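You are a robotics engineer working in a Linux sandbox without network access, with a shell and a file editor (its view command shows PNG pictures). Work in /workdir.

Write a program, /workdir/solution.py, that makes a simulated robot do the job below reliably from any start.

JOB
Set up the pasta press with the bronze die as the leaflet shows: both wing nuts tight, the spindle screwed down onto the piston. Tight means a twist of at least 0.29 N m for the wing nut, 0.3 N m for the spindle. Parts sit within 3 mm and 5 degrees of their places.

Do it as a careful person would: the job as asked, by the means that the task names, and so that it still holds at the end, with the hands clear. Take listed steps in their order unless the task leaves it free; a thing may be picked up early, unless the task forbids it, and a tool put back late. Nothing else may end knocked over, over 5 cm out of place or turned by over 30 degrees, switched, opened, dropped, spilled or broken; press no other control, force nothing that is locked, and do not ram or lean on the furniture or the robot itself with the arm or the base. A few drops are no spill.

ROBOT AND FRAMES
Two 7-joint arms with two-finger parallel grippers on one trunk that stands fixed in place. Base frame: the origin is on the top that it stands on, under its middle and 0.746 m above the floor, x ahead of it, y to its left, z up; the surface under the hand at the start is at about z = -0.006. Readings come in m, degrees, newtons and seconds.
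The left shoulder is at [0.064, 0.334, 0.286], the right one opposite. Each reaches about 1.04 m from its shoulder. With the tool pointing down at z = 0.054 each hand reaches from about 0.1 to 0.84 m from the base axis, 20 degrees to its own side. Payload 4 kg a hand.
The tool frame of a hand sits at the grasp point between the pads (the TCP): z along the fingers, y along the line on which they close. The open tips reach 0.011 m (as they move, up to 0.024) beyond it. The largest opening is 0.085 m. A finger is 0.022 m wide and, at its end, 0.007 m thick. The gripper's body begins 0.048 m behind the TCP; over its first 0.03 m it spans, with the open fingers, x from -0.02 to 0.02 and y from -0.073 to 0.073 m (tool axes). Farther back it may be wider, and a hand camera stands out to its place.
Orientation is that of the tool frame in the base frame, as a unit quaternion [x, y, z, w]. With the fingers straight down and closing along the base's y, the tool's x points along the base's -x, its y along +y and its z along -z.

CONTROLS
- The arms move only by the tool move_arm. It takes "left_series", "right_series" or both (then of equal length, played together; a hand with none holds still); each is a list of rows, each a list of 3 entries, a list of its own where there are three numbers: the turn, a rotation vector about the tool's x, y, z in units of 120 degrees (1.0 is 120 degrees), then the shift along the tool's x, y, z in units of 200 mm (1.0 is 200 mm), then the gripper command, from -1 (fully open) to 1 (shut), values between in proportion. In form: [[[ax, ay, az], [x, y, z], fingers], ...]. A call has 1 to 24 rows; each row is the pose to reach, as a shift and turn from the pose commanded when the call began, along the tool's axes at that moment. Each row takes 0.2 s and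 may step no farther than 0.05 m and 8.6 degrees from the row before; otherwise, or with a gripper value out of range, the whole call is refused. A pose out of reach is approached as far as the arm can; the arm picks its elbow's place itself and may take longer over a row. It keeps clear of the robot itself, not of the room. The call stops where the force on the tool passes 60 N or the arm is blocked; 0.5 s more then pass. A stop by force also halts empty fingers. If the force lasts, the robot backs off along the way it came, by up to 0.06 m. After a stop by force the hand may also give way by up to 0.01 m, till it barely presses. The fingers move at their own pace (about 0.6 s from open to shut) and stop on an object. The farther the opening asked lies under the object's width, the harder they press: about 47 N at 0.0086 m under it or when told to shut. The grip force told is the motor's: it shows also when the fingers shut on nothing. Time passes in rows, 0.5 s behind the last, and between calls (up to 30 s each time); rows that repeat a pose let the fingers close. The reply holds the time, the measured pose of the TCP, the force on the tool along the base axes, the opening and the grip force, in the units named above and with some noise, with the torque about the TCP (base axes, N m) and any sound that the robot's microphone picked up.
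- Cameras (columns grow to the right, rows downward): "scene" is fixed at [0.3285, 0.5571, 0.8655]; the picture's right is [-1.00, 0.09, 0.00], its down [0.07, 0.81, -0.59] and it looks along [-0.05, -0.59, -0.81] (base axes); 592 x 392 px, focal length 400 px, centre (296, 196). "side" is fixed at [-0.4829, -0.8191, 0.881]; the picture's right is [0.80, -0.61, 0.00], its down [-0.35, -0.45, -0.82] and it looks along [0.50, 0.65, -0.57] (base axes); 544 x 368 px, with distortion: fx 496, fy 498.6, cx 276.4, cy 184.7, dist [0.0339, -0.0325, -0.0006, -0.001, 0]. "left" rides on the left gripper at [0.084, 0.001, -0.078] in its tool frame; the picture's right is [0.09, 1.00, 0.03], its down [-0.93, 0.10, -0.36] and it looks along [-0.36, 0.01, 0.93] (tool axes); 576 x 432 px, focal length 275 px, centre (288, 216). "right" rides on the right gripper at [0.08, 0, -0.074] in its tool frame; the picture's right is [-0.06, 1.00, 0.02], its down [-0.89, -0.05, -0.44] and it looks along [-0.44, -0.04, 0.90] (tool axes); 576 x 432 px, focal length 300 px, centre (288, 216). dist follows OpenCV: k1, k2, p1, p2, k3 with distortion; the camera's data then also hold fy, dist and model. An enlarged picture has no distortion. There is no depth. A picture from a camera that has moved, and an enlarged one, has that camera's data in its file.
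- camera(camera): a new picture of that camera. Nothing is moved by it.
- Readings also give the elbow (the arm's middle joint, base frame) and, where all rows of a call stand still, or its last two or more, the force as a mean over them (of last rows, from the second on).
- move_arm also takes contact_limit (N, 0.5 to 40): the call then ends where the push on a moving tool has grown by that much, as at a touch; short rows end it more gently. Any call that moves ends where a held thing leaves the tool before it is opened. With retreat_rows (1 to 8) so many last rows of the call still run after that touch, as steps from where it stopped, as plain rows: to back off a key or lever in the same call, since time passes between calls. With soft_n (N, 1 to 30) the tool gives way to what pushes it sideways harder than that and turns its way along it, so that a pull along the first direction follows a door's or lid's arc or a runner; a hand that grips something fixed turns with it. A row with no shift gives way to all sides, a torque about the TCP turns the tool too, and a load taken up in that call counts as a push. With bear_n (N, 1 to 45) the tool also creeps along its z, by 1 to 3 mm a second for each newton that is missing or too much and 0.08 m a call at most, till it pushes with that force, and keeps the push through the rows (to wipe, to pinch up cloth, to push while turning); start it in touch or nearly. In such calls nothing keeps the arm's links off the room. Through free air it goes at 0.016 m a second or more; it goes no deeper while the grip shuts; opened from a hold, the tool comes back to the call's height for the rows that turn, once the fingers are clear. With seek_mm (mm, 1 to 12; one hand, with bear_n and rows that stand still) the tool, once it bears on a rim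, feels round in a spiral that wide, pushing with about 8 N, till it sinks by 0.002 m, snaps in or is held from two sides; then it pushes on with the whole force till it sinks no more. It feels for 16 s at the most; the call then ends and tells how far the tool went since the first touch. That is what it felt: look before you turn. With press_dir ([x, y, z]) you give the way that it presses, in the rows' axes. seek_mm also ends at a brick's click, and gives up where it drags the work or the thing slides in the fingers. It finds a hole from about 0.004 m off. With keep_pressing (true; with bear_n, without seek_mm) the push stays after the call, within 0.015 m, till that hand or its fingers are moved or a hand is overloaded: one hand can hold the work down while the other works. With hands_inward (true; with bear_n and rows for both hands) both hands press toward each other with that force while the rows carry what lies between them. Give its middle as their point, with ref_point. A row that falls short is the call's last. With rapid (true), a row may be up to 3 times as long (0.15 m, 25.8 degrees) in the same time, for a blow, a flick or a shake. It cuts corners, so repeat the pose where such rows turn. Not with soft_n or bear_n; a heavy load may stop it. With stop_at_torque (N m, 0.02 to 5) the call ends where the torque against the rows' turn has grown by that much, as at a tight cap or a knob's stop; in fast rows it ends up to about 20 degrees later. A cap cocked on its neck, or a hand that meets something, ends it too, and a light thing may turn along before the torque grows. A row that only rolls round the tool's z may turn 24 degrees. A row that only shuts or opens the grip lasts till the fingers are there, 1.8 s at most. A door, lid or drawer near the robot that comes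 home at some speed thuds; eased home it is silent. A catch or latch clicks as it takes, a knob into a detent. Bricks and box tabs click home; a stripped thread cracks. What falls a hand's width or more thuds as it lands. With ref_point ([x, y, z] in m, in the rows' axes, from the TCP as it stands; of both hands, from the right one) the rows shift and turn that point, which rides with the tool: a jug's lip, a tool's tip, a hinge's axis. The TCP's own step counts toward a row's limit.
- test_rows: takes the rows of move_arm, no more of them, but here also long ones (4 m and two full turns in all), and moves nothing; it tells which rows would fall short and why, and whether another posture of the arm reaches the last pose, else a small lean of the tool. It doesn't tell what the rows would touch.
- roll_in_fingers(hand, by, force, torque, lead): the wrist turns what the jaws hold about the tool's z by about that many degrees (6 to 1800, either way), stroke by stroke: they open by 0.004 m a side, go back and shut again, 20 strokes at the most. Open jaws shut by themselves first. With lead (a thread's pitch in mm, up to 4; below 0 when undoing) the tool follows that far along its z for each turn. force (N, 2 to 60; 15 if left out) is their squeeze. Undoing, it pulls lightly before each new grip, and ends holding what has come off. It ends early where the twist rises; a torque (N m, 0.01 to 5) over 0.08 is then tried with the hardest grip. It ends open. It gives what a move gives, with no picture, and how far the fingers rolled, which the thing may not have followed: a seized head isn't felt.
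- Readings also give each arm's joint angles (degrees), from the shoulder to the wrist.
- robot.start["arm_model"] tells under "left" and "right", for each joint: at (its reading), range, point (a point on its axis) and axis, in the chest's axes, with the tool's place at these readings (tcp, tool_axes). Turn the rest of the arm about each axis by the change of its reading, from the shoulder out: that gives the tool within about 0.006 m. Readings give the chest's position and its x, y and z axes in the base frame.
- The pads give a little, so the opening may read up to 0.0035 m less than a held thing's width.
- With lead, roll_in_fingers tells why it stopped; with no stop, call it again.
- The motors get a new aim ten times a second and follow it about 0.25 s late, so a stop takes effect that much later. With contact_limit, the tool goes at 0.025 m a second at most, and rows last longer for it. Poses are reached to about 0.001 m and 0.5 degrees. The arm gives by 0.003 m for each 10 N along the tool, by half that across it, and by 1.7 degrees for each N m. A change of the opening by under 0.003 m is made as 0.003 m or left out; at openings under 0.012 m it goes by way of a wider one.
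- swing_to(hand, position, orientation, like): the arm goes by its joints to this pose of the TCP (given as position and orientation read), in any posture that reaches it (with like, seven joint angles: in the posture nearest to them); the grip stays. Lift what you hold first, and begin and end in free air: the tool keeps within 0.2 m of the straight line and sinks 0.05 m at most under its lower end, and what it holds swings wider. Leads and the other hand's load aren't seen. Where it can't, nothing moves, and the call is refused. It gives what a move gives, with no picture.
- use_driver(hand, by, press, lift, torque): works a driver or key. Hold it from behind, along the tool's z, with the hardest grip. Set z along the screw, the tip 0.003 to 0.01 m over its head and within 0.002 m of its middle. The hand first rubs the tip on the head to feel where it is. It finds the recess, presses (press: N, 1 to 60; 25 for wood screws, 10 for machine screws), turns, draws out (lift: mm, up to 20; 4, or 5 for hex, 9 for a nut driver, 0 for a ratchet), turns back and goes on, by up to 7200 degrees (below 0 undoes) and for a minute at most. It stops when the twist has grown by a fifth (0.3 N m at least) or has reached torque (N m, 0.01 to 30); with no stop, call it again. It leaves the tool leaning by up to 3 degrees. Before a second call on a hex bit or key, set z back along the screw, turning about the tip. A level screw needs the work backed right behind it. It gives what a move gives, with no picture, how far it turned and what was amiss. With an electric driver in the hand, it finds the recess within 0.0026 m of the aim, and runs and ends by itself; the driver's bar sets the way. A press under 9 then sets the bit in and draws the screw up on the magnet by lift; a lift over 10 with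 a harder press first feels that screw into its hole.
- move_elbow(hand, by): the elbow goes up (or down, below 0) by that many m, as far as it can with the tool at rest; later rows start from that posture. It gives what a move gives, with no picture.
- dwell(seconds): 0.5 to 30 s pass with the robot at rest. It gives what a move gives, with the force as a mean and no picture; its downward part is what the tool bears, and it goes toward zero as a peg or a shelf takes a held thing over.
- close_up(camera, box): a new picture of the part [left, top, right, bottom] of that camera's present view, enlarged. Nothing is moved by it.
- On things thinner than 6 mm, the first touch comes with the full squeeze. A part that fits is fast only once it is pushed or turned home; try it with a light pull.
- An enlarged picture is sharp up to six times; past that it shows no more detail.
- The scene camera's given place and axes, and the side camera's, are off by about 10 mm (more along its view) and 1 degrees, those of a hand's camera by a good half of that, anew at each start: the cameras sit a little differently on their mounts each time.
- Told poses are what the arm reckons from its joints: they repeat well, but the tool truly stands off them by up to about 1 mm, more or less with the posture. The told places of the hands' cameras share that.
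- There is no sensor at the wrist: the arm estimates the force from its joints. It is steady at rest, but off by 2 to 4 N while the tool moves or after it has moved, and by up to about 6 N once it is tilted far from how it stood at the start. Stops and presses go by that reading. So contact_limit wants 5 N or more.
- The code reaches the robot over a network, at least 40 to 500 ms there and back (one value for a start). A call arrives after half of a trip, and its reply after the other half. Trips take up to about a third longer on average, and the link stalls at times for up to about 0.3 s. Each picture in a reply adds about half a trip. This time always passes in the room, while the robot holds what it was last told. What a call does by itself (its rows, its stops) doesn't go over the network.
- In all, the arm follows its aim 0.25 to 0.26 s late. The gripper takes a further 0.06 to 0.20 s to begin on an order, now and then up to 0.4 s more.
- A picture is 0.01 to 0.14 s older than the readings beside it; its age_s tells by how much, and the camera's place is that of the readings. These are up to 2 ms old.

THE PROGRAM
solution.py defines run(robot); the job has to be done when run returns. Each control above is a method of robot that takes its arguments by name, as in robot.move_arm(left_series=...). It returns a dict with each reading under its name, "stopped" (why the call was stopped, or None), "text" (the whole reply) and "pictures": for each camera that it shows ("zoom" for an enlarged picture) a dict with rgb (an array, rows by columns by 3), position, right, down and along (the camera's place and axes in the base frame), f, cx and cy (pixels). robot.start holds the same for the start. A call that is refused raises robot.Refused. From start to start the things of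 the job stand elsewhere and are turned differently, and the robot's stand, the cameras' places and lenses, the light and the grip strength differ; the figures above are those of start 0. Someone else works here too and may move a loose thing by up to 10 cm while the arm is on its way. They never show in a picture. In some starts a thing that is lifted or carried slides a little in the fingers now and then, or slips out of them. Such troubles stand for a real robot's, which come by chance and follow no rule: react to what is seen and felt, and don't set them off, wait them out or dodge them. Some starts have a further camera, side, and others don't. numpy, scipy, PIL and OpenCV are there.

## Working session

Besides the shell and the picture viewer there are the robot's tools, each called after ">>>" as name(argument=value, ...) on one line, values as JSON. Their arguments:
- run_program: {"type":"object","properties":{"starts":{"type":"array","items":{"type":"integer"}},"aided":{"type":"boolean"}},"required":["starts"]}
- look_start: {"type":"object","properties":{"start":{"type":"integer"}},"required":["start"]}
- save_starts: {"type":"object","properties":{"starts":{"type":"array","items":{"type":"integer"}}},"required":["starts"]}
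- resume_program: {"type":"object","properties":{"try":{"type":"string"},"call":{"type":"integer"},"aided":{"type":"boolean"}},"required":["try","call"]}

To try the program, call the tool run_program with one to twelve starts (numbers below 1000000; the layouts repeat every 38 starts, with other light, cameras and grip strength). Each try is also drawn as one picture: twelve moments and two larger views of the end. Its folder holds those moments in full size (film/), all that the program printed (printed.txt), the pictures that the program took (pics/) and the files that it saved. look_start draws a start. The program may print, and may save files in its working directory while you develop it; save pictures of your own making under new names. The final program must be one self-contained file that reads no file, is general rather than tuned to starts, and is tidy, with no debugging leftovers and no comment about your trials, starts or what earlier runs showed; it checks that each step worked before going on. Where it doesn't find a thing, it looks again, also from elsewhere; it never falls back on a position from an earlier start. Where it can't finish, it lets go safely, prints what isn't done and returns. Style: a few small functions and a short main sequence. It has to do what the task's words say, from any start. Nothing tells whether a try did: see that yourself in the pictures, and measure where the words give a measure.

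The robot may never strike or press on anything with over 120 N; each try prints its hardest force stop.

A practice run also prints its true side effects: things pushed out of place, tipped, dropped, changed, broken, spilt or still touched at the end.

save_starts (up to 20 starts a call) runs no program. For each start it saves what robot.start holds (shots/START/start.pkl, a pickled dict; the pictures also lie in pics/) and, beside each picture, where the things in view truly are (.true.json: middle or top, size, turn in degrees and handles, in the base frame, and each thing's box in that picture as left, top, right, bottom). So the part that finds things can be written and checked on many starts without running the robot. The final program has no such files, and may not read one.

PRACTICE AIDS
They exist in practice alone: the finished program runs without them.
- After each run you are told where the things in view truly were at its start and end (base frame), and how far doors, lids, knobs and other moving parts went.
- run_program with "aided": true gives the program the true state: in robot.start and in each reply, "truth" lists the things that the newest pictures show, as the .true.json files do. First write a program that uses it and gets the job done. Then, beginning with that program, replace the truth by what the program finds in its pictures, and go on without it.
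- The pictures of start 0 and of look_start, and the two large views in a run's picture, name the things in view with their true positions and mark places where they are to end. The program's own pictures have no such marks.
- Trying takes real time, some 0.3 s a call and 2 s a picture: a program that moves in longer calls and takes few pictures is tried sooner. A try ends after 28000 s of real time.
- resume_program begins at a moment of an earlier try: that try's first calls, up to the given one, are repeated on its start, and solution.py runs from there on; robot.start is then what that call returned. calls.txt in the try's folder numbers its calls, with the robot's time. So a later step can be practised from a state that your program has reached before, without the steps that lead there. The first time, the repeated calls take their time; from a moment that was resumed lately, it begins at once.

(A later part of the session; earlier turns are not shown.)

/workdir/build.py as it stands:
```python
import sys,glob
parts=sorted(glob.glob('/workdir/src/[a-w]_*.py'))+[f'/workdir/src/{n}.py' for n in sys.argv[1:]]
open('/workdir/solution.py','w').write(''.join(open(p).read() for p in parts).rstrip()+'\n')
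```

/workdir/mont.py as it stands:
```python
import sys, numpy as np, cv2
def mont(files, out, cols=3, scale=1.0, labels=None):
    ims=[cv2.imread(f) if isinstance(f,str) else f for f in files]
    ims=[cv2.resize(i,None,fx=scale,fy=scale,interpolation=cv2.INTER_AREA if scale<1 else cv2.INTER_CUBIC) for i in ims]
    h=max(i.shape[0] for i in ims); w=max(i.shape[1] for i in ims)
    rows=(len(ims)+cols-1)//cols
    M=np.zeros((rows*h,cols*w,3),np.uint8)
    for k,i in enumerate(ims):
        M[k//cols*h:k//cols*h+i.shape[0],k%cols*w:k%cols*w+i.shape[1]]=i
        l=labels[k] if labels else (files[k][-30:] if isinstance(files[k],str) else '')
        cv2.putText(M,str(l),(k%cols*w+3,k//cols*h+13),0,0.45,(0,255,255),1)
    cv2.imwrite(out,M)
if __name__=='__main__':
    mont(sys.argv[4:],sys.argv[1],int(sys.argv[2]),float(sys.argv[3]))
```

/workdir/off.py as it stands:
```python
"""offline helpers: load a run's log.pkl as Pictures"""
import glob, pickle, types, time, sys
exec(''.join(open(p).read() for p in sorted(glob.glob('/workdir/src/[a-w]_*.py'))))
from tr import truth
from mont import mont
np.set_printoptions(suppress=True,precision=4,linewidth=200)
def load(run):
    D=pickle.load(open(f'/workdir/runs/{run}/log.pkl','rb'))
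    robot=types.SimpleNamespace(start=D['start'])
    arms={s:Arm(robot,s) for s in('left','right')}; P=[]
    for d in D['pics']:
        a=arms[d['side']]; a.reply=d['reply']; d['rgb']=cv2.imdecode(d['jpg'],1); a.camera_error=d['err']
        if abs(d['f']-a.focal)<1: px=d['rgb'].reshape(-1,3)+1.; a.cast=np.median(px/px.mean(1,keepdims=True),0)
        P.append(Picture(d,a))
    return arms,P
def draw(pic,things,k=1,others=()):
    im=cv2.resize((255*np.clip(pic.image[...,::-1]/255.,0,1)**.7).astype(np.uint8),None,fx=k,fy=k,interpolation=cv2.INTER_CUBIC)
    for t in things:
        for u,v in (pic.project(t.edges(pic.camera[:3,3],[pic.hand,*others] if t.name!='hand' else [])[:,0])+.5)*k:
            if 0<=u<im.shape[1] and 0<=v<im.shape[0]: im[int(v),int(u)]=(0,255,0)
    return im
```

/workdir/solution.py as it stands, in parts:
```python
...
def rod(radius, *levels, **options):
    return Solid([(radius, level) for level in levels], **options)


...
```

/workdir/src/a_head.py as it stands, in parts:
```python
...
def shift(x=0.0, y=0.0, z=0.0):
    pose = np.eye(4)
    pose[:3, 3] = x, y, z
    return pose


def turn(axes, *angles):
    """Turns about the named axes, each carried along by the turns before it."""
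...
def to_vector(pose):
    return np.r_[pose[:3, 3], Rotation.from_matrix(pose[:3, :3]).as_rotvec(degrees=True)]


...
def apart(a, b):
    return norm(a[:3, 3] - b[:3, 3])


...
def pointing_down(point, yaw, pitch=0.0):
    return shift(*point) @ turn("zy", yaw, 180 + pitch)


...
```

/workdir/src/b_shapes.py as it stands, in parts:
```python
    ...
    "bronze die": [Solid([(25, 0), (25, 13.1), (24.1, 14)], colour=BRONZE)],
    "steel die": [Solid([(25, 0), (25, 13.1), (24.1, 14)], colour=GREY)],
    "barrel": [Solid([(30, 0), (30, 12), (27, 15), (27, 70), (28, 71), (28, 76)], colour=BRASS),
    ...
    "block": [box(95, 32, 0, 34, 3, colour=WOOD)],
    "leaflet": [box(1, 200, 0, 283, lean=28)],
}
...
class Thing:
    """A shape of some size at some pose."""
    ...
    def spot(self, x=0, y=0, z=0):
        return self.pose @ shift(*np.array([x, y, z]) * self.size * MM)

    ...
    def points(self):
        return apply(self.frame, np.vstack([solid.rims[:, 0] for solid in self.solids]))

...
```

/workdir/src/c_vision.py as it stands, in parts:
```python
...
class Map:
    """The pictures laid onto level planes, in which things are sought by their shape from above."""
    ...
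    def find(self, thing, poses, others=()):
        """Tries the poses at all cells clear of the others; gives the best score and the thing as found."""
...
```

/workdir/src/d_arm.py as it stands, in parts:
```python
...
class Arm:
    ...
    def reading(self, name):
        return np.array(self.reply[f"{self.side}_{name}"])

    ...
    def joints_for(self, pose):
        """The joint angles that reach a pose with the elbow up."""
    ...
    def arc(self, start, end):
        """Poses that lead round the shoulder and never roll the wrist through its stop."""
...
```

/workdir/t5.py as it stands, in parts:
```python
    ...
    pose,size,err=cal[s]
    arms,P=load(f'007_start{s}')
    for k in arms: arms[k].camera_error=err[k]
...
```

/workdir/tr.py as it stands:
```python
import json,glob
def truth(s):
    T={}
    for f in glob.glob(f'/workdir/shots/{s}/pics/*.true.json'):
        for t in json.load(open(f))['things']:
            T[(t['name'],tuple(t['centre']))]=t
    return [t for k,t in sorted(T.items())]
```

```bash
cd /workdir && cat > src/x_swing.py <<'EOF'
def run(robot):
    arms=[Arm(robot,'left'),Arm(robot,'right')]
    go=lambda a,p:a.run(a.arc(a.pose,p)+[p])
    def like(a,p):
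        h,l,b,r0,t,r1=a.joints_for(p); return [-a.sign*h,l,0,b,a.sign*r0,t,a.sign*r1]
    for a in arms:
        p=pointing_down([0.38,0.28*a.sign,0.36],0)
        print(a.side,a.reading('position'),a.reading('joint angles'),np.round(like(a,p)))
        t=a.reply['time']
        try:
            a.reply=robot.swing_to(hand=a.side,position=list(p[:3,3]),orientation=list(Rotation.from_matrix(p[:3,:3]).as_quat()),like=like(a,p))
            print('  ->',a.reading('joint angles'),a.reply['time'],a.reply['stopped'])
        except robot.Refused as e: print('  refused',e)
    for a in arms:
        for xyz,yaw in [((.3,.0,.25),0),((.3,-.15,.25),90),((.15,.1,.2),-60),((.38,.28,.36),0)]:
            p=pointing_down(np.array(xyz)*[1,a.sign,1],yaw*a.sign)
            if xyz[1]<0: p=pointing_down([.2,-.1*a.sign,.25],yaw*a.sign)
            go(a,p); print(a.side,a.reading('joint angles'),np.round(like(a,p)),a.reading('elbow'),round(apart(a.pose,p),4))
    a=arms[0]
    ps=[pointing_down([.089,.075,.2],0),pointing_down([.089,.075,.02],0),pointing_down([.06,.04,.02],0),pointing_down([.1,-.5,.02],0)]
    ways=[to_vector(inv(a.pose)@p) for p in ps]
    r=robot.test_rows(left_series=[[list(w[3:]/120),list(w[:3]/.2),-1] for w in ways]); print(r)
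    r=robot.test_rows(left_series=[[list(w[3:]/120),list(w[:3]/.2),-1] for w in ways[:1]]); print(r)
EOF
python3 build.py x_swing dev
```

```text
(no output)
```

>>> run_program(starts=[0,1,5,12,14,19])

```text
start 0: the program ran to its end; ended at 37 s after 12 calls; force stops 0; side effects: none; picture: runs/008_start0/film.png
truly, at the start (base frame, m): bronze die middle [0.089, 0.075, 0.001], turned 174.0 degrees; loaded barrel middle [0.406, 0.305, 0.03], turned 147.0 degrees; piston middle [0.391, 0.14, 0.011], turned 81.0 degrees; yoke middle [0.38, -0.106, 0.008], turned -52.0 degrees; wing nut middle [0.248, -0.236, 0.037], turned -178.0 degrees; wing nut middle [0.243, -0.284, 0.037], turned 12.0 degrees; spindle middle [0.173, -0.332, 0.004], turned 64.0 degrees; flour bag middle [0.552, -0.428, 0.093]; leaflet middle [0.588, 0.045, 0.12], turned -100.0 degrees; flour bag middle [0.565, -0.576, 0.093]; parts block middle [0.245, -0.209, 0.014], turned -75.0 degrees; steel ribbon die middle [0.377, 0.222, 0.001], turned -55.0 degrees
truly, at the end (base frame, m): bronze die middle [0.089, 0.075, 0.001], turned 174.0 degrees; loaded barrel middle [0.406, 0.305, 0.03], turned 147.0 degrees; piston middle [0.391, 0.14, 0.011], turned 81.0 degrees; yoke middle [0.38, -0.106, 0.008], turned -52.0 degrees; wing nut middle [0.248, -0.236, 0.037], turned -178.0 degrees; wing nut middle [0.243, -0.284, 0.037], turned 12.0 degrees; spindle middle [0.173, -0.332, 0.004], turned 64.0 degrees; steel ribbon die middle [0.377, 0.222, 0.001], turned -55.0 degrees; flour bag middle [0.552, -0.428, 0.093]; parts block middle [0.245, -0.209, 0.014], turned -75.0 degrees; leaflet middle [0.588, 0.045, 0.12], turned -100.0 degrees

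start 1: the program ran to its end; ended at 47 s after 12 calls; force stops 0; side effects: none; picture: runs/008_start1/film.png
truly, at the start (base frame, m): bronze die middle [0.419, -0.081, 0.006], turned 151.0 degrees; loaded barrel middle [0.399, 0.246, 0.037], turned -69.0 degrees; piston middle [0.156, -0.075, 0.017], turned -129.0 degrees; yoke middle [0.047, -0.136, 0.014], turned 173.0 degrees; wing nut middle [0.268, -0.397, 0.045], turned 45.0 degrees; wing nut middle [0.267, -0.447, 0.045], turned -50.0 degrees; spindle middle [0.382, -0.299, 0.044], turned -92.0 degrees; leaflet middle [0.601, -0.046, 0.136], turned -101.0 degrees; flour bag middle [0.58, -0.698, 0.104], turned -133.0 degrees; flour bag middle [0.583, -0.535, 0.104], turned -62.0 degrees; steel ribbon die middle [0.338, 0.075, 0.006], turned -90.0 degrees; parts block middle [0.276, -0.362, 0.02], turned -94.0 degrees; almond biscuit bag middle [0.577, -0.957, 0.1], turned -102.0 degrees
truly, at the end (base frame, m): bronze die middle [0.419, -0.081, 0.006], turned 151.0 degrees; loaded barrel middle [0.399, 0.246, 0.037], turned -69.0 degrees; piston middle [0.156, -0.075, 0.017], turned -129.0 degrees; yoke middle [0.047, -0.136, 0.014], turned 173.0 degrees; wing nut middle [0.268, -0.397, 0.045], turned 45.0 degrees; wing nut middle [0.267, -0.447, 0.045], turned -50.0 degrees; spindle middle [0.382, -0.299, 0.044], turned -92.0 degrees; parts block middle [0.276, -0.362, 0.02], turned -94.0 degrees; steel ribbon die middle [0.338, 0.075, 0.006], turned -90.0 degrees; leaflet middle [0.601, -0.046, 0.136], turned -101.0 degrees; flour bag middle [0.583, -0.535, 0.104], turned -62.0 degrees

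start 5: the program ran to its end; ended at 37 s after 12 calls; force stops 0; side effects: none; picture: runs/008_start5/film.png
truly, at the start (base frame, m): bronze die middle [0.196, 0.18, 0.007], turned -25.0 degrees; loaded barrel middle [0.53, 0.296, 0.037], turned -63.0 degrees; piston middle [0.377, 0.342, 0.018], turned -166.0 degrees; yoke middle [0.449, 0.013, 0.015], turned 38.0 degrees; wing nut middle [0.406, -0.207, 0.045], turned 176.0 degrees; wing nut middle [0.407, -0.262, 0.045], turned -146.0 degrees; spindle middle [0.206, -0.243, 0.011], turned -175.0 degrees; parts block middle [0.426, -0.192, 0.021], turned -91.0 degrees; steel ribbon die middle [0.408, 0.258, 0.007], turned -43.0 degrees; leaflet middle [0.655, -0.052, 0.125], turned -94.0 degrees
truly, at the end (base frame, m): bronze die middle [0.196, 0.18, 0.007], turned -25.0 degrees; loaded barrel middle [0.53, 0.296, 0.037], turned -63.0 degrees; piston middle [0.377, 0.342, 0.018], turned -166.0 degrees; yoke middle [0.449, 0.013, 0.015], turned 38.0 degrees; wing nut middle [0.406, -0.207, 0.045], turned 176.0 degrees; wing nut middle [0.407, -0.262, 0.045], turned -146.0 degrees; spindle middle [0.206, -0.243, 0.011], turned -175.0 degrees; steel ribbon die middle [0.408, 0.258, 0.007], turned -43.0 degrees; parts block middle [0.426, -0.192, 0.021], turned -91.0 degrees

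start 12: the program ran to its end; ended at 47 s after 12 calls; force stops 0; side effects: none; picture: runs/008_start12/film.png
truly, at the start (base frame, m): bronze die middle [0.393, -0.128, -0.002], turned 83.0 degrees; loaded barrel middle [0.273, 0.074, 0.027], turned 166.0 degrees; piston middle [0.211, 0.163, 0.009], turned -84.0 degrees; yoke middle [0.105, -0.144, 0.006], turned 62.0 degrees; wing nut middle [0.282, -0.41, 0.034], turned -97.0 degrees; wing nut middle [0.268, -0.481, 0.034], turned -152.0 degrees; spindle middle [0.444, -0.336, 0.002], turned -165.0 degrees; leaflet middle [0.623, -0.094, 0.122], turned -92.0 degrees; steel ribbon die middle [0.354, -0.051, -0.002], turned -40.0 degrees; flour bag middle [0.647, -0.577, 0.089], turned -85.0 degrees; parts block middle [0.26, -0.405, 0.011], turned -78.0 degrees; flour bag middle [0.691, -0.729, 0.089], turned -101.0 degrees
truly, at the end (base frame, m): bronze die middle [0.393, -0.128, -0.002], turned 83.0 degrees; loaded barrel middle [0.273, 0.074, 0.027], turned 166.0 degrees; piston middle [0.211, 0.163, 0.009], turned -84.0 degrees; yoke middle [0.105, -0.144, 0.006], turned 62.0 degrees; wing nut middle [0.282, -0.41, 0.034], turned -97.0 degrees; wing nut middle [0.268, -0.481, 0.034], turned -152.0 degrees; spindle middle [0.444, -0.336, 0.002], turned -165.0 degrees; parts block middle [0.26, -0.405, 0.011], turned -78.0 degrees; leaflet middle [0.623, -0.094, 0.122], turned -92.0 degrees; steel ribbon die middle [0.354, -0.051, -0.002], turned -40.0 degrees

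start 14: the program ran to its end; ended at 38 s after 12 calls; force stops 0; side effects: none; picture: runs/008_start14/film.png
truly, at the start (base frame, m): bronze die middle [0.039, 0.154, 0.006], turned 167.0 degrees; loaded barrel middle [0.112, -0.005, 0.035], turned -112.0 degrees; piston middle [0.162, 0.111, 0.016], turned 172.0 degrees; yoke middle [0.169, -0.122, 0.014], turned -70.0 degrees; wing nut middle [0.328, -0.188, 0.042], turned -69.0 degrees; wing nut middle [0.294, -0.263, 0.042], turned -56.0 degrees; spindle middle [0.334, 0.13, 0.01], turned -166.0 degrees; leaflet middle [0.553, 0.136, 0.132], turned -79.0 degrees; steel ribbon die middle [0.309, 0.253, 0.006], turned -64.0 degrees; parts block middle [0.323, -0.191, 0.019], turned -116.0 degrees
truly, at the end (base frame, m): bronze die middle [0.039, 0.154, 0.006], turned 167.0 degrees; loaded barrel middle [0.112, -0.005, 0.035], turned -112.0 degrees; piston middle [0.162, 0.111, 0.016], turned 172.0 degrees; yoke middle [0.169, -0.122, 0.014], turned -70.0 degrees; wing nut middle [0.328, -0.188, 0.042], turned -69.0 degrees; wing nut middle [0.294, -0.263, 0.042], turned -56.0 degrees; spindle middle [0.334, 0.13, 0.01], turned -166.0 degrees; leaflet middle [0.553, 0.136, 0.132], turned -79.0 degrees; parts block middle [0.323, -0.191, 0.019], turned -116.0 degrees; steel ribbon die middle [0.309, 0.253, 0.006], turned -64.0 degrees; flour bag middle [0.646, -0.371, 0.105]

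start 19: the program ran to its end; ended at 39 s after 12 calls; force stops 0; side effects: none; picture: runs/008_start19/film.png
truly, at the start (base frame, m): bronze die middle [0.198, 0.289, 0.003], turned 161.0 degrees; loaded barrel middle [0.232, 0.404, 0.032], turned -104.0 degrees; piston middle [0.339, 0.353, 0.013], turned -12.0 degrees; yoke middle [0.156, -0.177, 0.01], turned -152.0 degrees; wing nut middle [0.398, -0.213, 0.039], turned 41.0 degrees; wing nut middle [0.385, -0.295, 0.039], turned 131.0 degrees; spindle middle [0.165, 0.162, 0.006], turned 42.0 degrees; leaflet middle [0.55, 0.152, 0.134], turned -87.0 degrees; parts block middle [0.408, -0.212, 0.016], turned -96.0 degrees; steel ribbon die middle [0.385, 0.297, 0.003], turned -44.0 degrees
truly, at the end (base frame, m): bronze die middle [0.198, 0.289, 0.003], turned 161.0 degrees; loaded barrel middle [0.232, 0.404, 0.032], turned -104.0 degrees; piston middle [0.339, 0.353, 0.013], turned -12.0 degrees; yoke middle [0.156, -0.177, 0.01], turned -152.0 degrees; wing nut middle [0.398, -0.213, 0.039], turned 41.0 degrees; wing nut middle [0.385, -0.295, 0.039], turned 131.0 degrees; spindle middle [0.165, 0.162, 0.006], turned 42.0 degrees; leaflet middle [0.55, 0.152, 0.134], turned -87.0 degrees; parts block middle [0.408, -0.212, 0.016], turned -96.0 degrees; steel ribbon die middle [0.385, 0.297, 0.003], turned -44.0 degrees; flour bag middle [0.663, -0.306, 0.092]
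```

```bash
cd /workdir && cat runs/008_start0/printed.txt | cut -c1-1500; for s in 1 5 12 14 19; do echo == $s; head -12 runs/008_start$s/printed.txt | cut -c1-250; done
```

```text
left [0.3676 0.0811 0.3984] [ 42.7  11.1   5.   77.2  -0.9  91.8 142.2] [  9.   2.   0.  95.   0.  83. 171.]
  -> [ 15.1   1.4   6.8  95.4  -0.2  83.2 171.6] 2.4 None
right [ 0.4549 -0.2972  0.3477] [-44.8  33.1 -85.3  84.4  33.   92.1 141.8] [  9.   2.   0.  95.   0.  83. 171.]
  -> [  3.8   1.8  -4.9  94.8   0.   83.4 171.4] 7.2 None
left [ 44.8  17.4 -11.9  97.1   3.9  66.  122.2] [ 54.  17.   0.  98.   0.  66. 126.] [0.152  0.246  0.6879] 0.0008
left [74.9 22.3  4.6 89.2 -2.  68.5 20.1] [72. 22.  0. 89.  0. 68. 18.] [0.1071 0.177  0.6748] 0.0008
left [ 48.8   0.7 -19.4 128.3   0.2  50.9 171.6] [ 69.   0.   0. 129.   0.  51. 171.] [0.066  0.3322 0.7071] 0.0008
left [ 18.5   1.1   9.7  95.5   0.1  83.2 171.2] [  9.   2.   0.  95.   0.  83. 171.] [0.07  0.332 0.707] 0.0012
right [ 40.4  18.1 -17.9  97.2   6.3  65.7 119.8] [ 54.  17.   0.  98.   0.  66. 126.] [ 0.162  -0.2509  0.686 ] 0.0022
right [70.  22.6 -2.5 88.8  0.9 68.9 17.3] [72. 22.  0. 89.  0. 68. 18.] [ 0.1202 -0.18    0.674 ] 0.0004
right [ 41.1   1.  -27.2 128.2   0.5  50.5 171.5] [ 69.   0.   0. 129.   0.  51. 171.] [ 0.0679 -0.3321  0.707 ] 0.0012
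right [ 11.    1.3   2.6  95.3  -0.1  83.2 171.7] [  9.   2.   0.  95.   0.  83. 171.] [ 0.0701 -0.3329  0.706 ] 0.0013
{'stopped': None, 'text': "left hand would fall short: row 3, 4 (row 3: the arm would meet the robot's body; short by 0.018 m and 0.0 degrees; no clear posture reaches the last pose from here)", 'left hand would fall short': "row 3, 4 (row 3: the arm would meet the robot's body; short by 0.018 m and 0.0 degrees; no clear posture reaches the last pose from here)", 'pictures': {}}
{'stopped': None, 'text': 'every row is in reach', 'every row is in reach': '', 'pictures': {}}
                                                                                                                                                                                                                                                                                                                                                                                                                                                                                                                                                                                                                                                                                                                                                                                                                                                                                                                                                                                                                                                                                                                                                                                                                                                                                                                                                                                                                                                                                                                                                            
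== 1
left [ 0.5427 -0.0119  0.3366] [ 35.   42.   -0.3  39.4   0.1  98.8 144.8] [  9.   2.   0.  95.   0.  83. 171.]
  -> [  9.    1.6   0.5  95.2  -0.1  83.3 171.5] 3.3 None
right [ 0.4138 -0.6275  0.3108] [ -24.8   21.9   23.3   79.8   -8.7   80.1 -131.9] [  9.   2.   0.  95.   0.  83. 171.]
  -> [  1.6   1.9  -7.1  94.9   0.   83.3 171.1] 19.2 None
left [ 40.6  18.  -17.4  97.    5.7  66.1 120.5] [ 54.  17.   0.  98.   0.  66. 126.] [0.161  0.2512 0.687 ] 0.0006
left [70.6 22.5 -2.1 89.1  1.3 68.5 16.7] [72. 22.  0. 89.  0. 68. 18.] [0.1189 0.1801 0.675 ] 0.0006
left [ 41.1   1.  -26.8 128.2   0.3  50.6 172.3] [ 69.   0.   0. 129.   0.  51. 171.] [0.068 0.331 0.707] 0.0018
left [ 11.3   1.5   2.7  95.2   0.   83.3 171.3] [  9.   2.   0.  95.   0.  83. 171.] [0.0719 0.333  0.7061] 0.0003
right [ 40.7  17.9 -17.9  97.2   6.3  66.  119.9] [ 54.  17.   0.  98.   0.  66. 126.] [ 0.161  -0.2511  0.687 ] 0.0017
right [70.  22.6 -2.5 88.9  1.  68.8 17.2] [72. 22.  0. 89.  0. 68. 18.] [ 0.12  -0.18   0.674] 0.0002
right [ 43.9   0.9 -24.1 128.3   0.4  50.6 171.9] [ 69.   0.   0. 129.   0.  51. 171.] [ 0.0669 -0.332   0.707 ] 0.0014
right [ 13.8   1.5   5.3  95.2  -0.1  83.4 171.6] [  9.   2.   0.  95.   0.  83. 171.] [ 0.0719 -0.3329  0.7061] 0.0005
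== 5
left [0.384  0.2532 0.3703] [121.7 -26.5  77.4  93.8  25.7  92.  135.3] [  9.   2.   0.  95.   0.  83. 171.]
  -> [ 19.4   1.1  11.1  95.8  -0.3  82.9 171.7] 5.8 None
right [ 0.426  -0.1731  0.3598] [-20.7  22.6 -65.4  82.   20.5  88.4 136.4] [  9.   2.   0.  95.   0.  83. 171.]
  -> [  1.4   1.8  -7.5  94.9   0.2  83.4 171.2] 9.4 None
left [ 49.7  17.   -5.4  97.1   1.6  66.1 124.5] [ 54.  17.   0.  98.   0.  66. 126.] [0.143 0.24  0.688] 0.0011
left [77.8 22.1  8.5 89.8 -3.4 68.3 21.4] [72. 22.  0. 89.  0. 68. 18.] [0.0991 0.175  0.675 ] 0.0013
left [ 52.7   0.8 -15.6 128.    0.6  51.2 171.5] [ 69.   0.   0. 129.   0.  51. 171.] [0.067 0.33  0.707] 0.0017
left [ 21.5   1.7  13.6  95.3  -0.6  83.5 172.3] [  9.   2.   0.  95.   0.  83. 171.] [0.0751 0.3301 0.7061] 0.0012
right [ 35.7  18.7 -24.2  97.    8.4  66.  117.9] [ 54.  17.   0.  98.   0.  66. 126.] [ 0.171  -0.2581  0.685 ] 0.0009
right [66.6 22.8 -7.6 88.8  3.1 68.7 15.5] [72. 22.  0. 89.  0. 68. 18.] [ 0.13   -0.1829  0.6738] 0.0004
right [ 35.2   1.3 -33.1 127.8   0.7  50.9 171.1] [ 69.   0.   0. 129.   0.  51. 171.] [ 0.069  -0.332   0.7071] 0.0005
right [  5.6   1.4  -2.9  95.3  -0.1  83.1 171.4] [  9.   2.   0.  95.   0.  83. 171.] [ 0.0702 -0.334   0.7059] 0.001
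== 12
left [ 0.4515 -0.088   0.3022] [ 46.1  37.9  -1.6  53.2   1.   88.9 132.6] [  9.   2.   0.  95.   0.  83. 171.]
  -> [ 10.1   1.5   1.7  95.2  -0.1  83.2 171.5] 2.8 None
right [ 0.4385 -0.5108  0.3207] [   5.4   17.5   42.8   87.1  -12.    80.  -141.9] [  9.   2.   0.  95.   0.  83. 171.]
  -> [  6.5   1.5  -2.2  95.2   0.1  83.1 171. ] 19.3 None
left [ 41.6  17.8 -16.5  97.1   5.5  65.9 120.4] [ 54.  17.   0.  98.   0.  66. 126.] [0.1591 0.2499 0.6869] 0.0017
left [69.4 22.5 -3.4 88.9  1.4 68.7 17. ] [72. 22.  0. 89.  0. 68. 18.] [0.122  0.1809 0.675 ] 0.0005
left [ 42.3   1.1 -26.1 127.9   0.6  51.  171.3] [ 69.   0.   0. 129.   0.  51. 171.] [0.0679 0.3311 0.7068] 0.0005
left [ 12.    1.7   3.8  95.1  -0.1  83.5 171.5] [  9.   2.   0.  95.   0.  83. 171.] [0.0742 0.3329 0.7061] 0.0014
right [ 41.1  17.7 -17.   97.2   5.4  66.1 120.6] [ 54.  17.   0.  98.   0.  66. 126.] [ 0.159  -0.2511  0.6872] 0.0028
right [70.4 22.5 -1.8 88.9  0.5 68.8 17.9] [72. 22.  0. 89.  0. 68. 18.] [ 0.1191 -0.1798  0.675 ] 0.0004
right [ 42.3   0.9 -26.2 128.1   0.8  50.8 171.1] [ 69.   0.   0. 129.   0.  51. 171.] [ 0.067  -0.3321  0.7069] 0.0011
right [ 12.    1.7   3.7  95.2  -0.2  83.4 171.8] [  9.   2.   0.  95.   0.  83. 171.] [ 0.0739 -0.3331  0.7061] 0.0015
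== 14
left [0.3759 0.2647 0.3768] [114.8 -22.2  76.9  94.   21.7  91.2 141.6] [  9.   2.   0.  95.   0.  83. 171.]
  -> [ 27.9   0.8  19.7  96.   -0.2  82.9 171.8] 5.7 None
right [ 0.3665 -0.0835  0.4099] [ 36.4  11.   -2.8  75.3   0.5  93.7 140.9] [  9.   2.   0.  95.   0.  83. 171.]
  -> [ 15.6   1.4   7.4  95.4  -0.3  83.3 171.7] 8.3 None
left [ 56.3  16.6   3.4  97.7  -1.3  65.8 127.4] [ 54.  17.   0.  98.   0.  66. 126.] [0.1309 0.2331 0.689 ] 0.001
left [83.5 22.6 16.5 89.5 -6.5 69.1 24.2] [72. 22.  0. 89.  0. 68. 18.] [0.0841 0.168  0.6741] 0.0006
left [ 62.6   0.4  -5.3 128.6  -0.3  50.8 172.3] [ 69.   0.   0. 129.   0.  51. 171.] [0.0662 0.3299 0.707 ] 0.0009
left [ 31.1   1.1  22.9  95.7  -0.3  83.2 171.8] [  9.   2.   0.  95.   0.  83. 171.] [0.072  0.3301 0.706 ] 0.0008
right [ 45.3  17.4 -11.4  97.3   3.7  65.7 122.3] [ 54.  17.   0.  98.   0.  66. 126.] [ 0.152  -0.245   0.6881] 0.0017
right [74.3 22.3  3.3 89.2 -1.1 68.5 19.2] [72. 22.  0. 89.  0. 68. 18.] [ 0.109  -0.1771  0.675 ] 0.0006
right [ 49.1   0.5 -18.8 128.3  -0.2  51.1 172.5] [ 69.   0.   0. 129.   0.  51. 171.] [ 0.0649 -0.332   0.7069] 0.0014
right [ 18.8   1.4  10.2  95.3   0.   83.5 171.1] [  9.   2.   0.  95.   0.  83. 171.] [ 0.0721 -0.3321  0.706 ] 0.0009
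== 19
left [0.316  0.3338 0.3973] [ 83.9 -24.3  53.8  98.5  19.5  96.1 149.5] [  9.   2.   0.  95.   0.  83. 171.]
  -> [ 19.6   1.2  11.1  95.5   0.   83.2 171.7] 4.3 None
right [0.3753 0.0301 0.2781] [ 47.4  24.6  -1.8  80.3   0.7  75.1 130.7] [  9.   2.   0.  95.   0.  83. 171.]
  -> [ 14.8   1.4   6.5  95.4  -0.3  83.2 171.7] 7.5 None
left [ 49.9  17.   -5.   97.    1.4  66.1 124.5] [ 54.  17.   0.  98.   0.  66. 126.] [0.1429 0.2401 0.6881] 0.0017
left [77.6 22.3  8.5 89.3 -3.5 68.7 21.6] [72. 22.  0. 89.  0. 68. 18.] [0.0999 0.174  0.675 ] 0.0002
left [ 53.    0.6 -15.6 128.5   0.3  50.6 171.3] [ 69.   0.   0. 129.   0.  51. 171.] [0.0659 0.331  0.7069] 0.001
left [ 21.9   1.3  13.5  95.4  -0.1  83.3 171.6] [  9.   2.   0.  95.   0.  83. 171.] [0.072  0.3311 0.7061] 0.0013
right [ 40.2  18.1 -18.1  97.    6.   66.  120. ] [ 54.  17.   0.  98.   0.  66. 126.] [ 0.1621 -0.251   0.6861] 0.0007
right [70.  22.5 -2.9 89.2  1.4 68.4 16.6] [72. 22.  0. 89.  0. 68. 18.] [ 0.1202 -0.1808  0.6749] 0.0005
right [ 43.    1.  -24.9 127.9   0.4  51.2 172.4] [ 69.   0.   0. 129.   0.  51. 171.] [ 0.0671 -0.331   0.7071] 0.0019
right [ 13.1   1.2   4.6  95.6   0.   83.1 171.1] [  9.   2.   0.  95.   0.  83. 171.] [ 0.071  -0.3329  0.706 ] 0.0018
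```

```bash
cd /workdir
cat > t3.py <<'EOF'
from off import *
cal=pickle.load(open('cal.pkl','rb'))
N={'block':'parts block','barrel':'loaded barrel','steel die':'steel ribbon die'}
ims=[]
for s,(pose,size,err) in cal.items():
    if s==19: continue
    arms,P=load(f'007_start{s}'); TT=truth(s); T={t['name']:t for t in TT}
    for k in arms: arms[k].camera_error=err[k]
    stand=Thing('stand',pose,size); t0=time.time()
    M=Map(P[:3]+P[10:13],[.33,0,pose[2,3]],(.42,.68),.002); found=[stand]; o=[s]
    ys=[t['centre'][1]-pose[1,3] for t in TT if 'bag' not in t['name'] and t['name']!='leaflet']; o.append(np.round([min(ys),max(ys)],2))
    def near(th,z=0):
        d=[norm(th.spot(z=z)[:2,3]-t['centre'][:2]) for t in TT]; return f"{TT[np.argmin(d)]['name'][:4]}{min(d)*1e3:.0f}"
    for n,poses in [('block',[(shift(),range(0,180,3))]),('barrel',[(shift(),[0])]),('yoke',[(shift(),range(0,180,4))]),('bronze die',[(shift(),[0])]),
                    ('spindle',[(shift(),range(0,180,5)),(shift(z=.0072)@turn('x',85.5)@shift(z=-.06),range(0,360,5))])]:
        sc,th=M.find(Thing(n,size=size),poses,found); found.append(th)
        o.append(f'{n[:3]} {sc:.2f} {near(th,45*(n=="spindle"))}')
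    print(*o,sep=' | ')
    for n,poses in [('piston',[(shift(),[0])]),('steel die',[(shift(),[0])]),('wing nut',[(shift(z=.034*size),range(0,180,10))])]:
        f=[t for t in found if not(n=='wing nut' and t.name=='block')]; o=['   '+n]
        for k in range(4):
            sc,th=M.find(Thing(n,size=size),poses,f); f.append(Thing('x',th.pose,solids=[rod(25,0,1)])); o.append(f'{sc:.2f} {near(th)}')
        print(*o,sep=' | ')
EOF
time python3 t3.py
```

```text
1 | [-0.38  0.32] | blo 0.86 part2 | bar 0.66 load4 | yok 0.66 yoke2 | bro 0.90 bron3 | spi 0.54 spin2
   piston | 0.70 pist2 | 0.34 stee2 | 0.26 flou227 | 0.22 part178
   steel die | 0.85 pist2 | 0.73 stee2 | 0.34 spin126 | 0.32 leaf230
   wing nut | 0.31 wing1 | 0.28 wing1 | 0.26 bron103 | 0.18 leaf178
2 | [-0.37  0.27] | blo 0.86 part1 | bar 0.77 load1 | yok 0.70 yoke1 | bro 0.94 bron0 | spi 0.38 spin1
   piston | 0.54 pist1 | 0.36 stee2 | 0.26 wing331 | 0.26 yoke215
   steel die | 0.84 pist1 | 0.73 stee1 | 0.39 wing159 | 0.38 yoke215
   wing nut | 0.28 leaf122 | 0.28 wing0 | 0.27 wing1 | 0.23 yoke380
3 | [-0.3  0.3] | blo 0.89 part1 | bar 0.70 load1 | yok 0.52 yoke2 | bro 0.90 bron2 | spi 0.30 spin1
   piston | 0.57 pist3 | 0.38 stee3 | 0.26 wing419 | 0.25 wing310
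   steel die | 0.71 pist3 | 0.64 stee1 | 0.44 wing455 | 0.37 wing492
   wing nut | 0.29 leaf132 | 0.27 wing0 | 0.26 wing1 | 0.25 wing454
6 | [-0.36  0.28] | blo 0.86 part1 | bar 0.71 load1 | yok 0.74 yoke1 | bro 0.97 bron1 | spi 0.62 spin2
   piston | 0.63 pist1 | 0.29 stee1 | 0.27 flou109 | 0.26 flou90
   steel die | 0.85 pist1 | 0.74 stee2 | 0.37 flou95 | 0.35 flou178
   wing nut | 0.35 wing1 | 0.31 load98 | 0.31 wing1 | 0.22 flou303
8 | [-0.41  0.16] | blo 0.85 part0 | bar 0.71 load2 | yok 0.70 yoke1 | bro 0.97 bron1 | spi 0.30 spin2
   piston | 0.64 pist1 | 0.34 stee1 | 0.29 leaf114 | 0.26 flou93
   steel die | 0.82 stee1 | 0.79 pist1 | 0.40 flou240 | 0.39 flou194
   wing nut | 0.35 wing2 | 0.33 spin131 | 0.31 wing1 | 0.31 flou82
10 | [-0.33  0.38] | blo 0.89 part1 | bar 0.78 load2 | yok 0.71 yoke1 | bro 0.93 bron1 | spi 0.39 spin2
   piston | 0.57 pist2 | 0.40 stee1 | 0.32 leaf254 | 0.28 flou35
   steel die | 0.79 pist2 | 0.72 stee1 | 0.34 flou46 | 0.33 flou59
   wing nut | 0.32 wing109 | 0.31 spin403 | 0.27 wing1 | 0.27 flou356
11 | [-0.32  0.31] | blo 0.83 part0 | bar 0.74 load1 | yok 0.71 yoke1 | bro 0.95 bron1 | spi 0.35 spin3
   piston | 0.43 pist4 | 0.29 stee4 | 0.24 load223 | 0.24 wing297
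   steel die | 0.67 pist1 | 0.64 stee2 | 0.35 bron132 | 0.34 wing283
   wing nut | 0.30 leaf126 | 0.26 wing1 | 0.20 part24 | 0.20 wing49
12 | [-0.28  0.36] | blo 0.88 part1 | bar 0.70 load1 | yok 0.70 yoke1 | bro 0.90 bron2 | spi 0.22 spin4
   piston | 0.68 pist1 | 0.32 stee1 | 0.27 pist240 | 0.26 flou76
   steel die | 0.83 pist1 | 0.55 stee2 | 0.34 yoke154 | 0.34 pist232
   wing nut | 0.33 wing0 | 0.28 leaf123 | 0.25 wing1 | 0.20 leaf76
14 | [-0.28  0.24] | blo 0.83 part1 | bar 0.79 load1 | yok 0.71 yoke1 | bro 0.89 bron2 | spi 0.37 spin1
   piston | 0.62 pist1 | 0.39 stee1 | 0.29 leaf103 | 0.24 leaf75
   steel die | 0.74 pist2 | 0.73 stee1 | 0.32 wing336 | 0.30 leaf208
   wing nut | 0.33 leaf125 | 0.26 wing3 | 0.25 wing1 | 0.19 stee434
15 | [-0.27  0.32] | blo 0.88 part1 | bar 0.73 load2 | yok 0.68 yoke1 | bro 0.89 bron1 | spi 0.42 spin2
   piston | 0.62 pist2 | 0.44 stee2 | 0.32 leaf241 | 0.24 wing316
   steel die | 0.74 stee1 | 0.68 pist2 | 0.40 wing323 | 0.32 leaf199
   wing nut | 0.32 wing1 | 0.30 leaf127 | 0.28 wing2 | 0.24 leaf152
17 | [-0.28  0.38] | blo 0.89 part1 | bar 0.75 load0 | yok 0.75 yoke1 | bro 0.77 bron4 | spi 0.38 spin4
   piston | 0.69 pist1 | 0.37 stee2 | 0.29 bron226 | 0.28 yoke122
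   steel die | 0.79 pist1 | 0.65 stee3 | 0.37 flou204 | 0.34 load271
   wing nut | 0.33 wing0 | 0.32 leaf123 | 0.31 wing1 | 0.24 spin51
real	1m51.726s
user	2m27.603s
sys	0m8.300s
```

```bash
cd /workdir && cat > t6.py <<'EOF'
from off import *
cal=pickle.load(open('cal.pkl','rb'))
ims=[]
for s,(pose,size,err) in cal.items():
    if s==19: continue
    arms,P=load(f'007_start{s}'); TT=truth(s); T={t['name']:t for t in TT}
    for k in arms: arms[k].camera_error=err[k]
    stand=Thing('stand',pose,size); t0=time.time()
    M=Map(P[:3]+P[10:13],[.55,0,pose[2,3]],(.25,.5),.004)
    R=[M.find(Thing('leaflet',size=z),[(shift(),range(-20,21,2))],[stand]) for z in (.98,1.01,1.04,1.07,1.1)]
    sc,th=max(R,key=lambda r:r[0]); L=T['leaflet']
    mid=th.points().mean(0)
    print(s,[round(r[0],2) for r in R],to_vector(th.pose)[[0,1,5]],mid-L['centre'],L['yaw']+90,L['size'][0]/.4,round(time.time()-t0))
    ims.append(draw(P[1],[th]))
mont(ims[:9],'v/a.png',3,.8)
EOF
time python3 t6.py
```

```text
1 [np.float64(0.44), np.float64(0.43), np.float64(0.43), np.float64(0.42), np.float64(0.39)] [ 0.728 -0.032 -8.   ] [ 0.1915  0.0049 -0.0133] -11.0 1.0899999999999999 2
2 [np.float64(0.54), np.float64(0.53), np.float64(0.59), np.float64(0.6), np.float64(0.54)] [ 0.732 -0.052  8.   ] [ 0.2384 -0.1351  0.0049] 8.0 1.0125 2
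3 [np.float64(0.44), np.float64(0.44), np.float64(0.48), np.float64(0.49), np.float64(0.49)] [ 0.704  0.056 -2.   ] [ 0.214   0.0775 -0.0058] -3.0 1.105 2
6 [np.float64(0.51), np.float64(0.47), np.float64(0.48), np.float64(0.51), np.float64(0.5)] [ 0.692  0.028 -6.   ] [ 0.2137 -0.1464  0.0074] -2.0 0.9975 2
8 [np.float64(0.51), np.float64(0.46), np.float64(0.45), np.float64(0.5), np.float64(0.55)] [ 0.712 -0.024 -2.   ] [ 0.229  -0.1336 -0.0053] 1.0 1.1325 2
10 [np.float64(0.41), np.float64(0.41), np.float64(0.36), np.float64(0.37), np.float64(0.35)] [0.356 0.02  0.   ] [-0.1869  0.03   -0.0018] 0.0 1.0174999999999998 2
11 [np.float64(0.38), np.float64(0.37), np.float64(0.34), np.float64(0.33), np.float64(0.34)] [ 0.708 -0.06  10.   ] [ 0.1281 -0.0607 -0.0138] -5.0 1.075 2
12 [np.float64(0.6), np.float64(0.49), np.float64(0.44), np.float64(0.48), np.float64(0.5)] [ 0.78  -0.116 -2.   ] [ 0.2221 -0.0243 -0.008 ] -2.0 1.0299999999999998 2
14 [np.float64(0.43), np.float64(0.4), np.float64(0.4), np.float64(0.39), np.float64(0.35)] [ 0.712 -0.064 10.   ] [ 0.2231 -0.1887 -0.0099] 11.0 1.0525 2
15 [np.float64(0.45), np.float64(0.43), np.float64(0.46), np.float64(0.46), np.float64(0.41)] [ 0.372 -0.088  0.   ] [-0.1739 -0.017  -0.0048] 2.0 1.0699999999999998 2
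17 [np.float64(0.49), np.float64(0.5), np.float64(0.53), np.float64(0.51), np.float64(0.46)] [  0.716  -0.032 -10.   ] [ 0.196  -0.026  -0.0015] -13.0 1.0399999999999998 2
real	0m23.941s
user	0m41.286s
sys	0m3.175s
```

View /workdir/v/a.png

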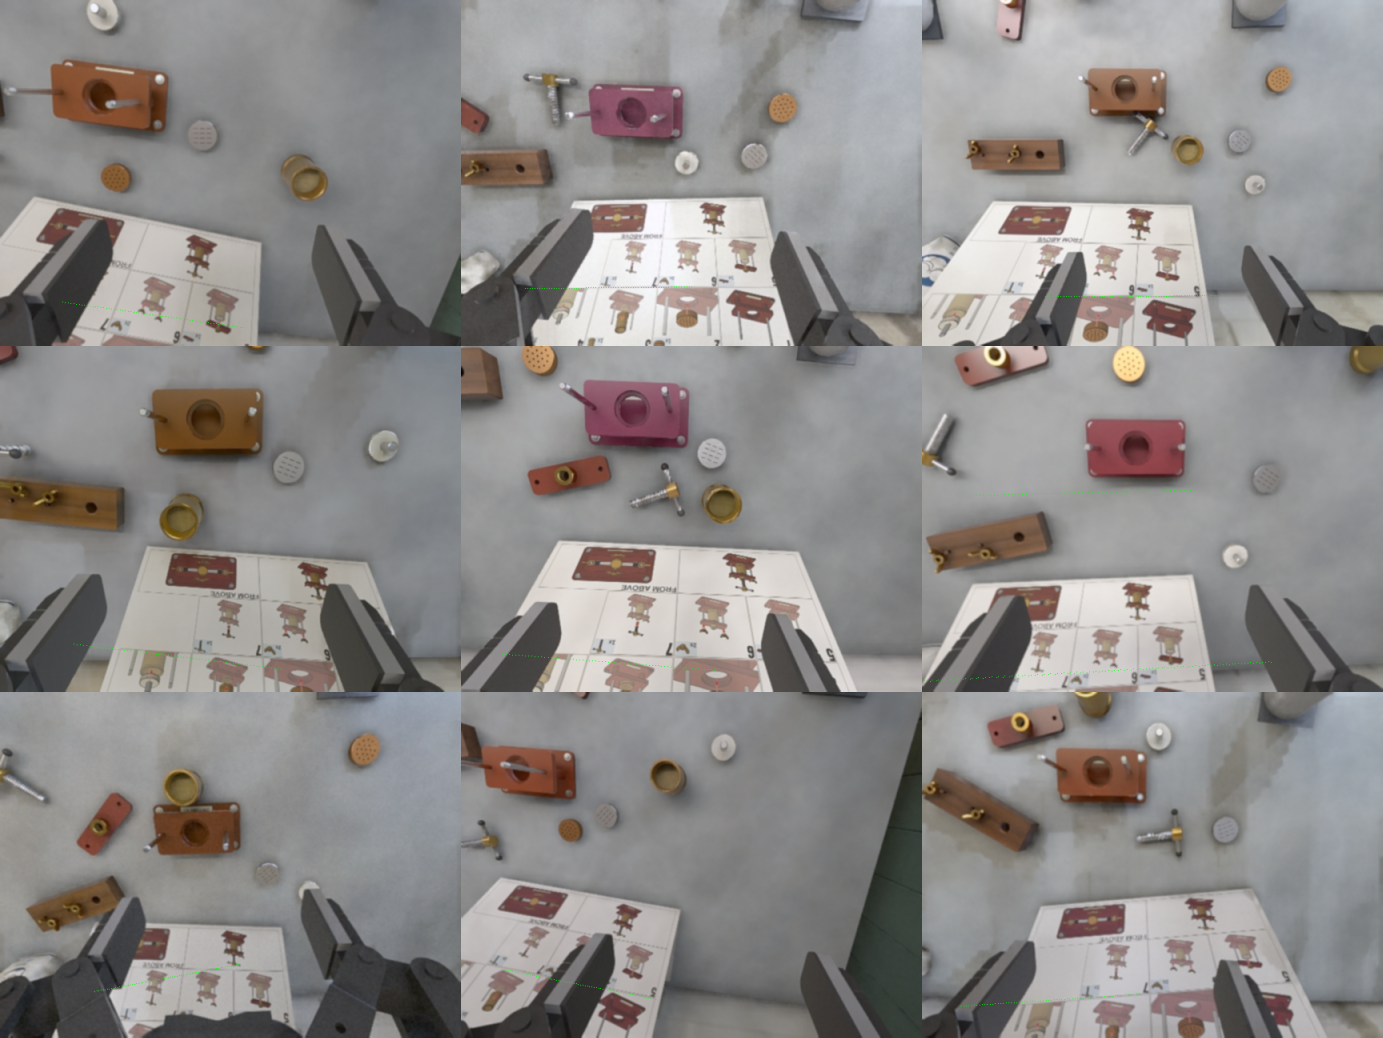

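```bash
cd /workdir && sed -i 's/"leaflet": \[box(1, 200, 0, 283, lean=28)\]/"leaflet": [box(141, 200, -2, 0, at=(66, 0, 125), lean=-62)]/' src/b_shapes.py && sed -i 's/round(r\[0\],2) for/round(float(r[0]),2) for/; s/(.98,1.01,1.04,1.07,1.1)/(.96,.99,1.02,1.05,1.08,1.11,1.14)/' t6.py && time python3 t6.py
```

```text
1 [0.35, 0.35, 0.37, 0.34, 0.37, 0.34, 0.31] [  0.504  -0.028 -12.   ] [-0.0263  0.003  -0.0013] -11.0 1.0899999999999999 3
2 [0.38, 0.37, 0.38, 0.45, 0.41, 0.36, 0.34] [0.72 0.06 8.  ] [ 0.2255 -0.0232  0.002 ] 8.0 1.0125 3
3 [0.37, 0.34, 0.34, 0.37, 0.39, 0.37, 0.37] [ 0.7   0.02 -2.  ] [ 0.2112  0.0415 -0.0049] -3.0 1.105 3
6 [0.4, 0.37, 0.36, 0.36, 0.37, 0.37, 0.36] [ 0.696 -0.16  -6.   ] [ 0.2109 -0.3337 -0.0067] -2.0 0.9975 3
8 [0.37, 0.34, 0.35, 0.34, 0.38, 0.4, 0.42] [ 0.704 -0.064 -2.   ] [ 0.2242 -0.1737 -0.0008] 1.0 1.1325 3
10 [0.33, 0.37, 0.4, 0.37, 0.33, 0.32, 0.31] [ 0.516 -0.008  0.   ] [-0.0258  0.002  -0.001 ] 0.0 1.0174999999999998 3
11 [0.29, 0.28, 0.29, 0.31, 0.33, 0.27, 0.29] [ 0.552  0.024 -6.   ] [-0.0202  0.0044 -0.0018] -5.0 1.075 3
12 [0.48, 0.44, 0.36, 0.33, 0.35, 0.34, 0.36] [ 0.78  -0.132 -4.   ] [ 0.2211 -0.0425 -0.0109] -2.0 1.0299999999999998 3
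14 [0.35, 0.32, 0.34, 0.4, 0.34, 0.3, 0.29] [ 0.46   0.116 12.   ] [-0.0243 -0.0054 -0.0016] 11.0 1.0525 3
15 [0.34, 0.37, 0.38, 0.37, 0.39, 0.3, 0.3] [ 0.52  -0.076  2.   ] [-0.0228 -0.0025 -0.0002] 2.0 1.0699999999999998 3
17 [0.46, 0.39, 0.38, 0.42, 0.39, 0.34, 0.34] [  0.74   -0.052 -12.   ] [ 0.2148 -0.0473 -0.0119] -13.0 1.0399999999999998 3
real	0m37.214s
user	1m2.561s
sys	0m3.922s
```

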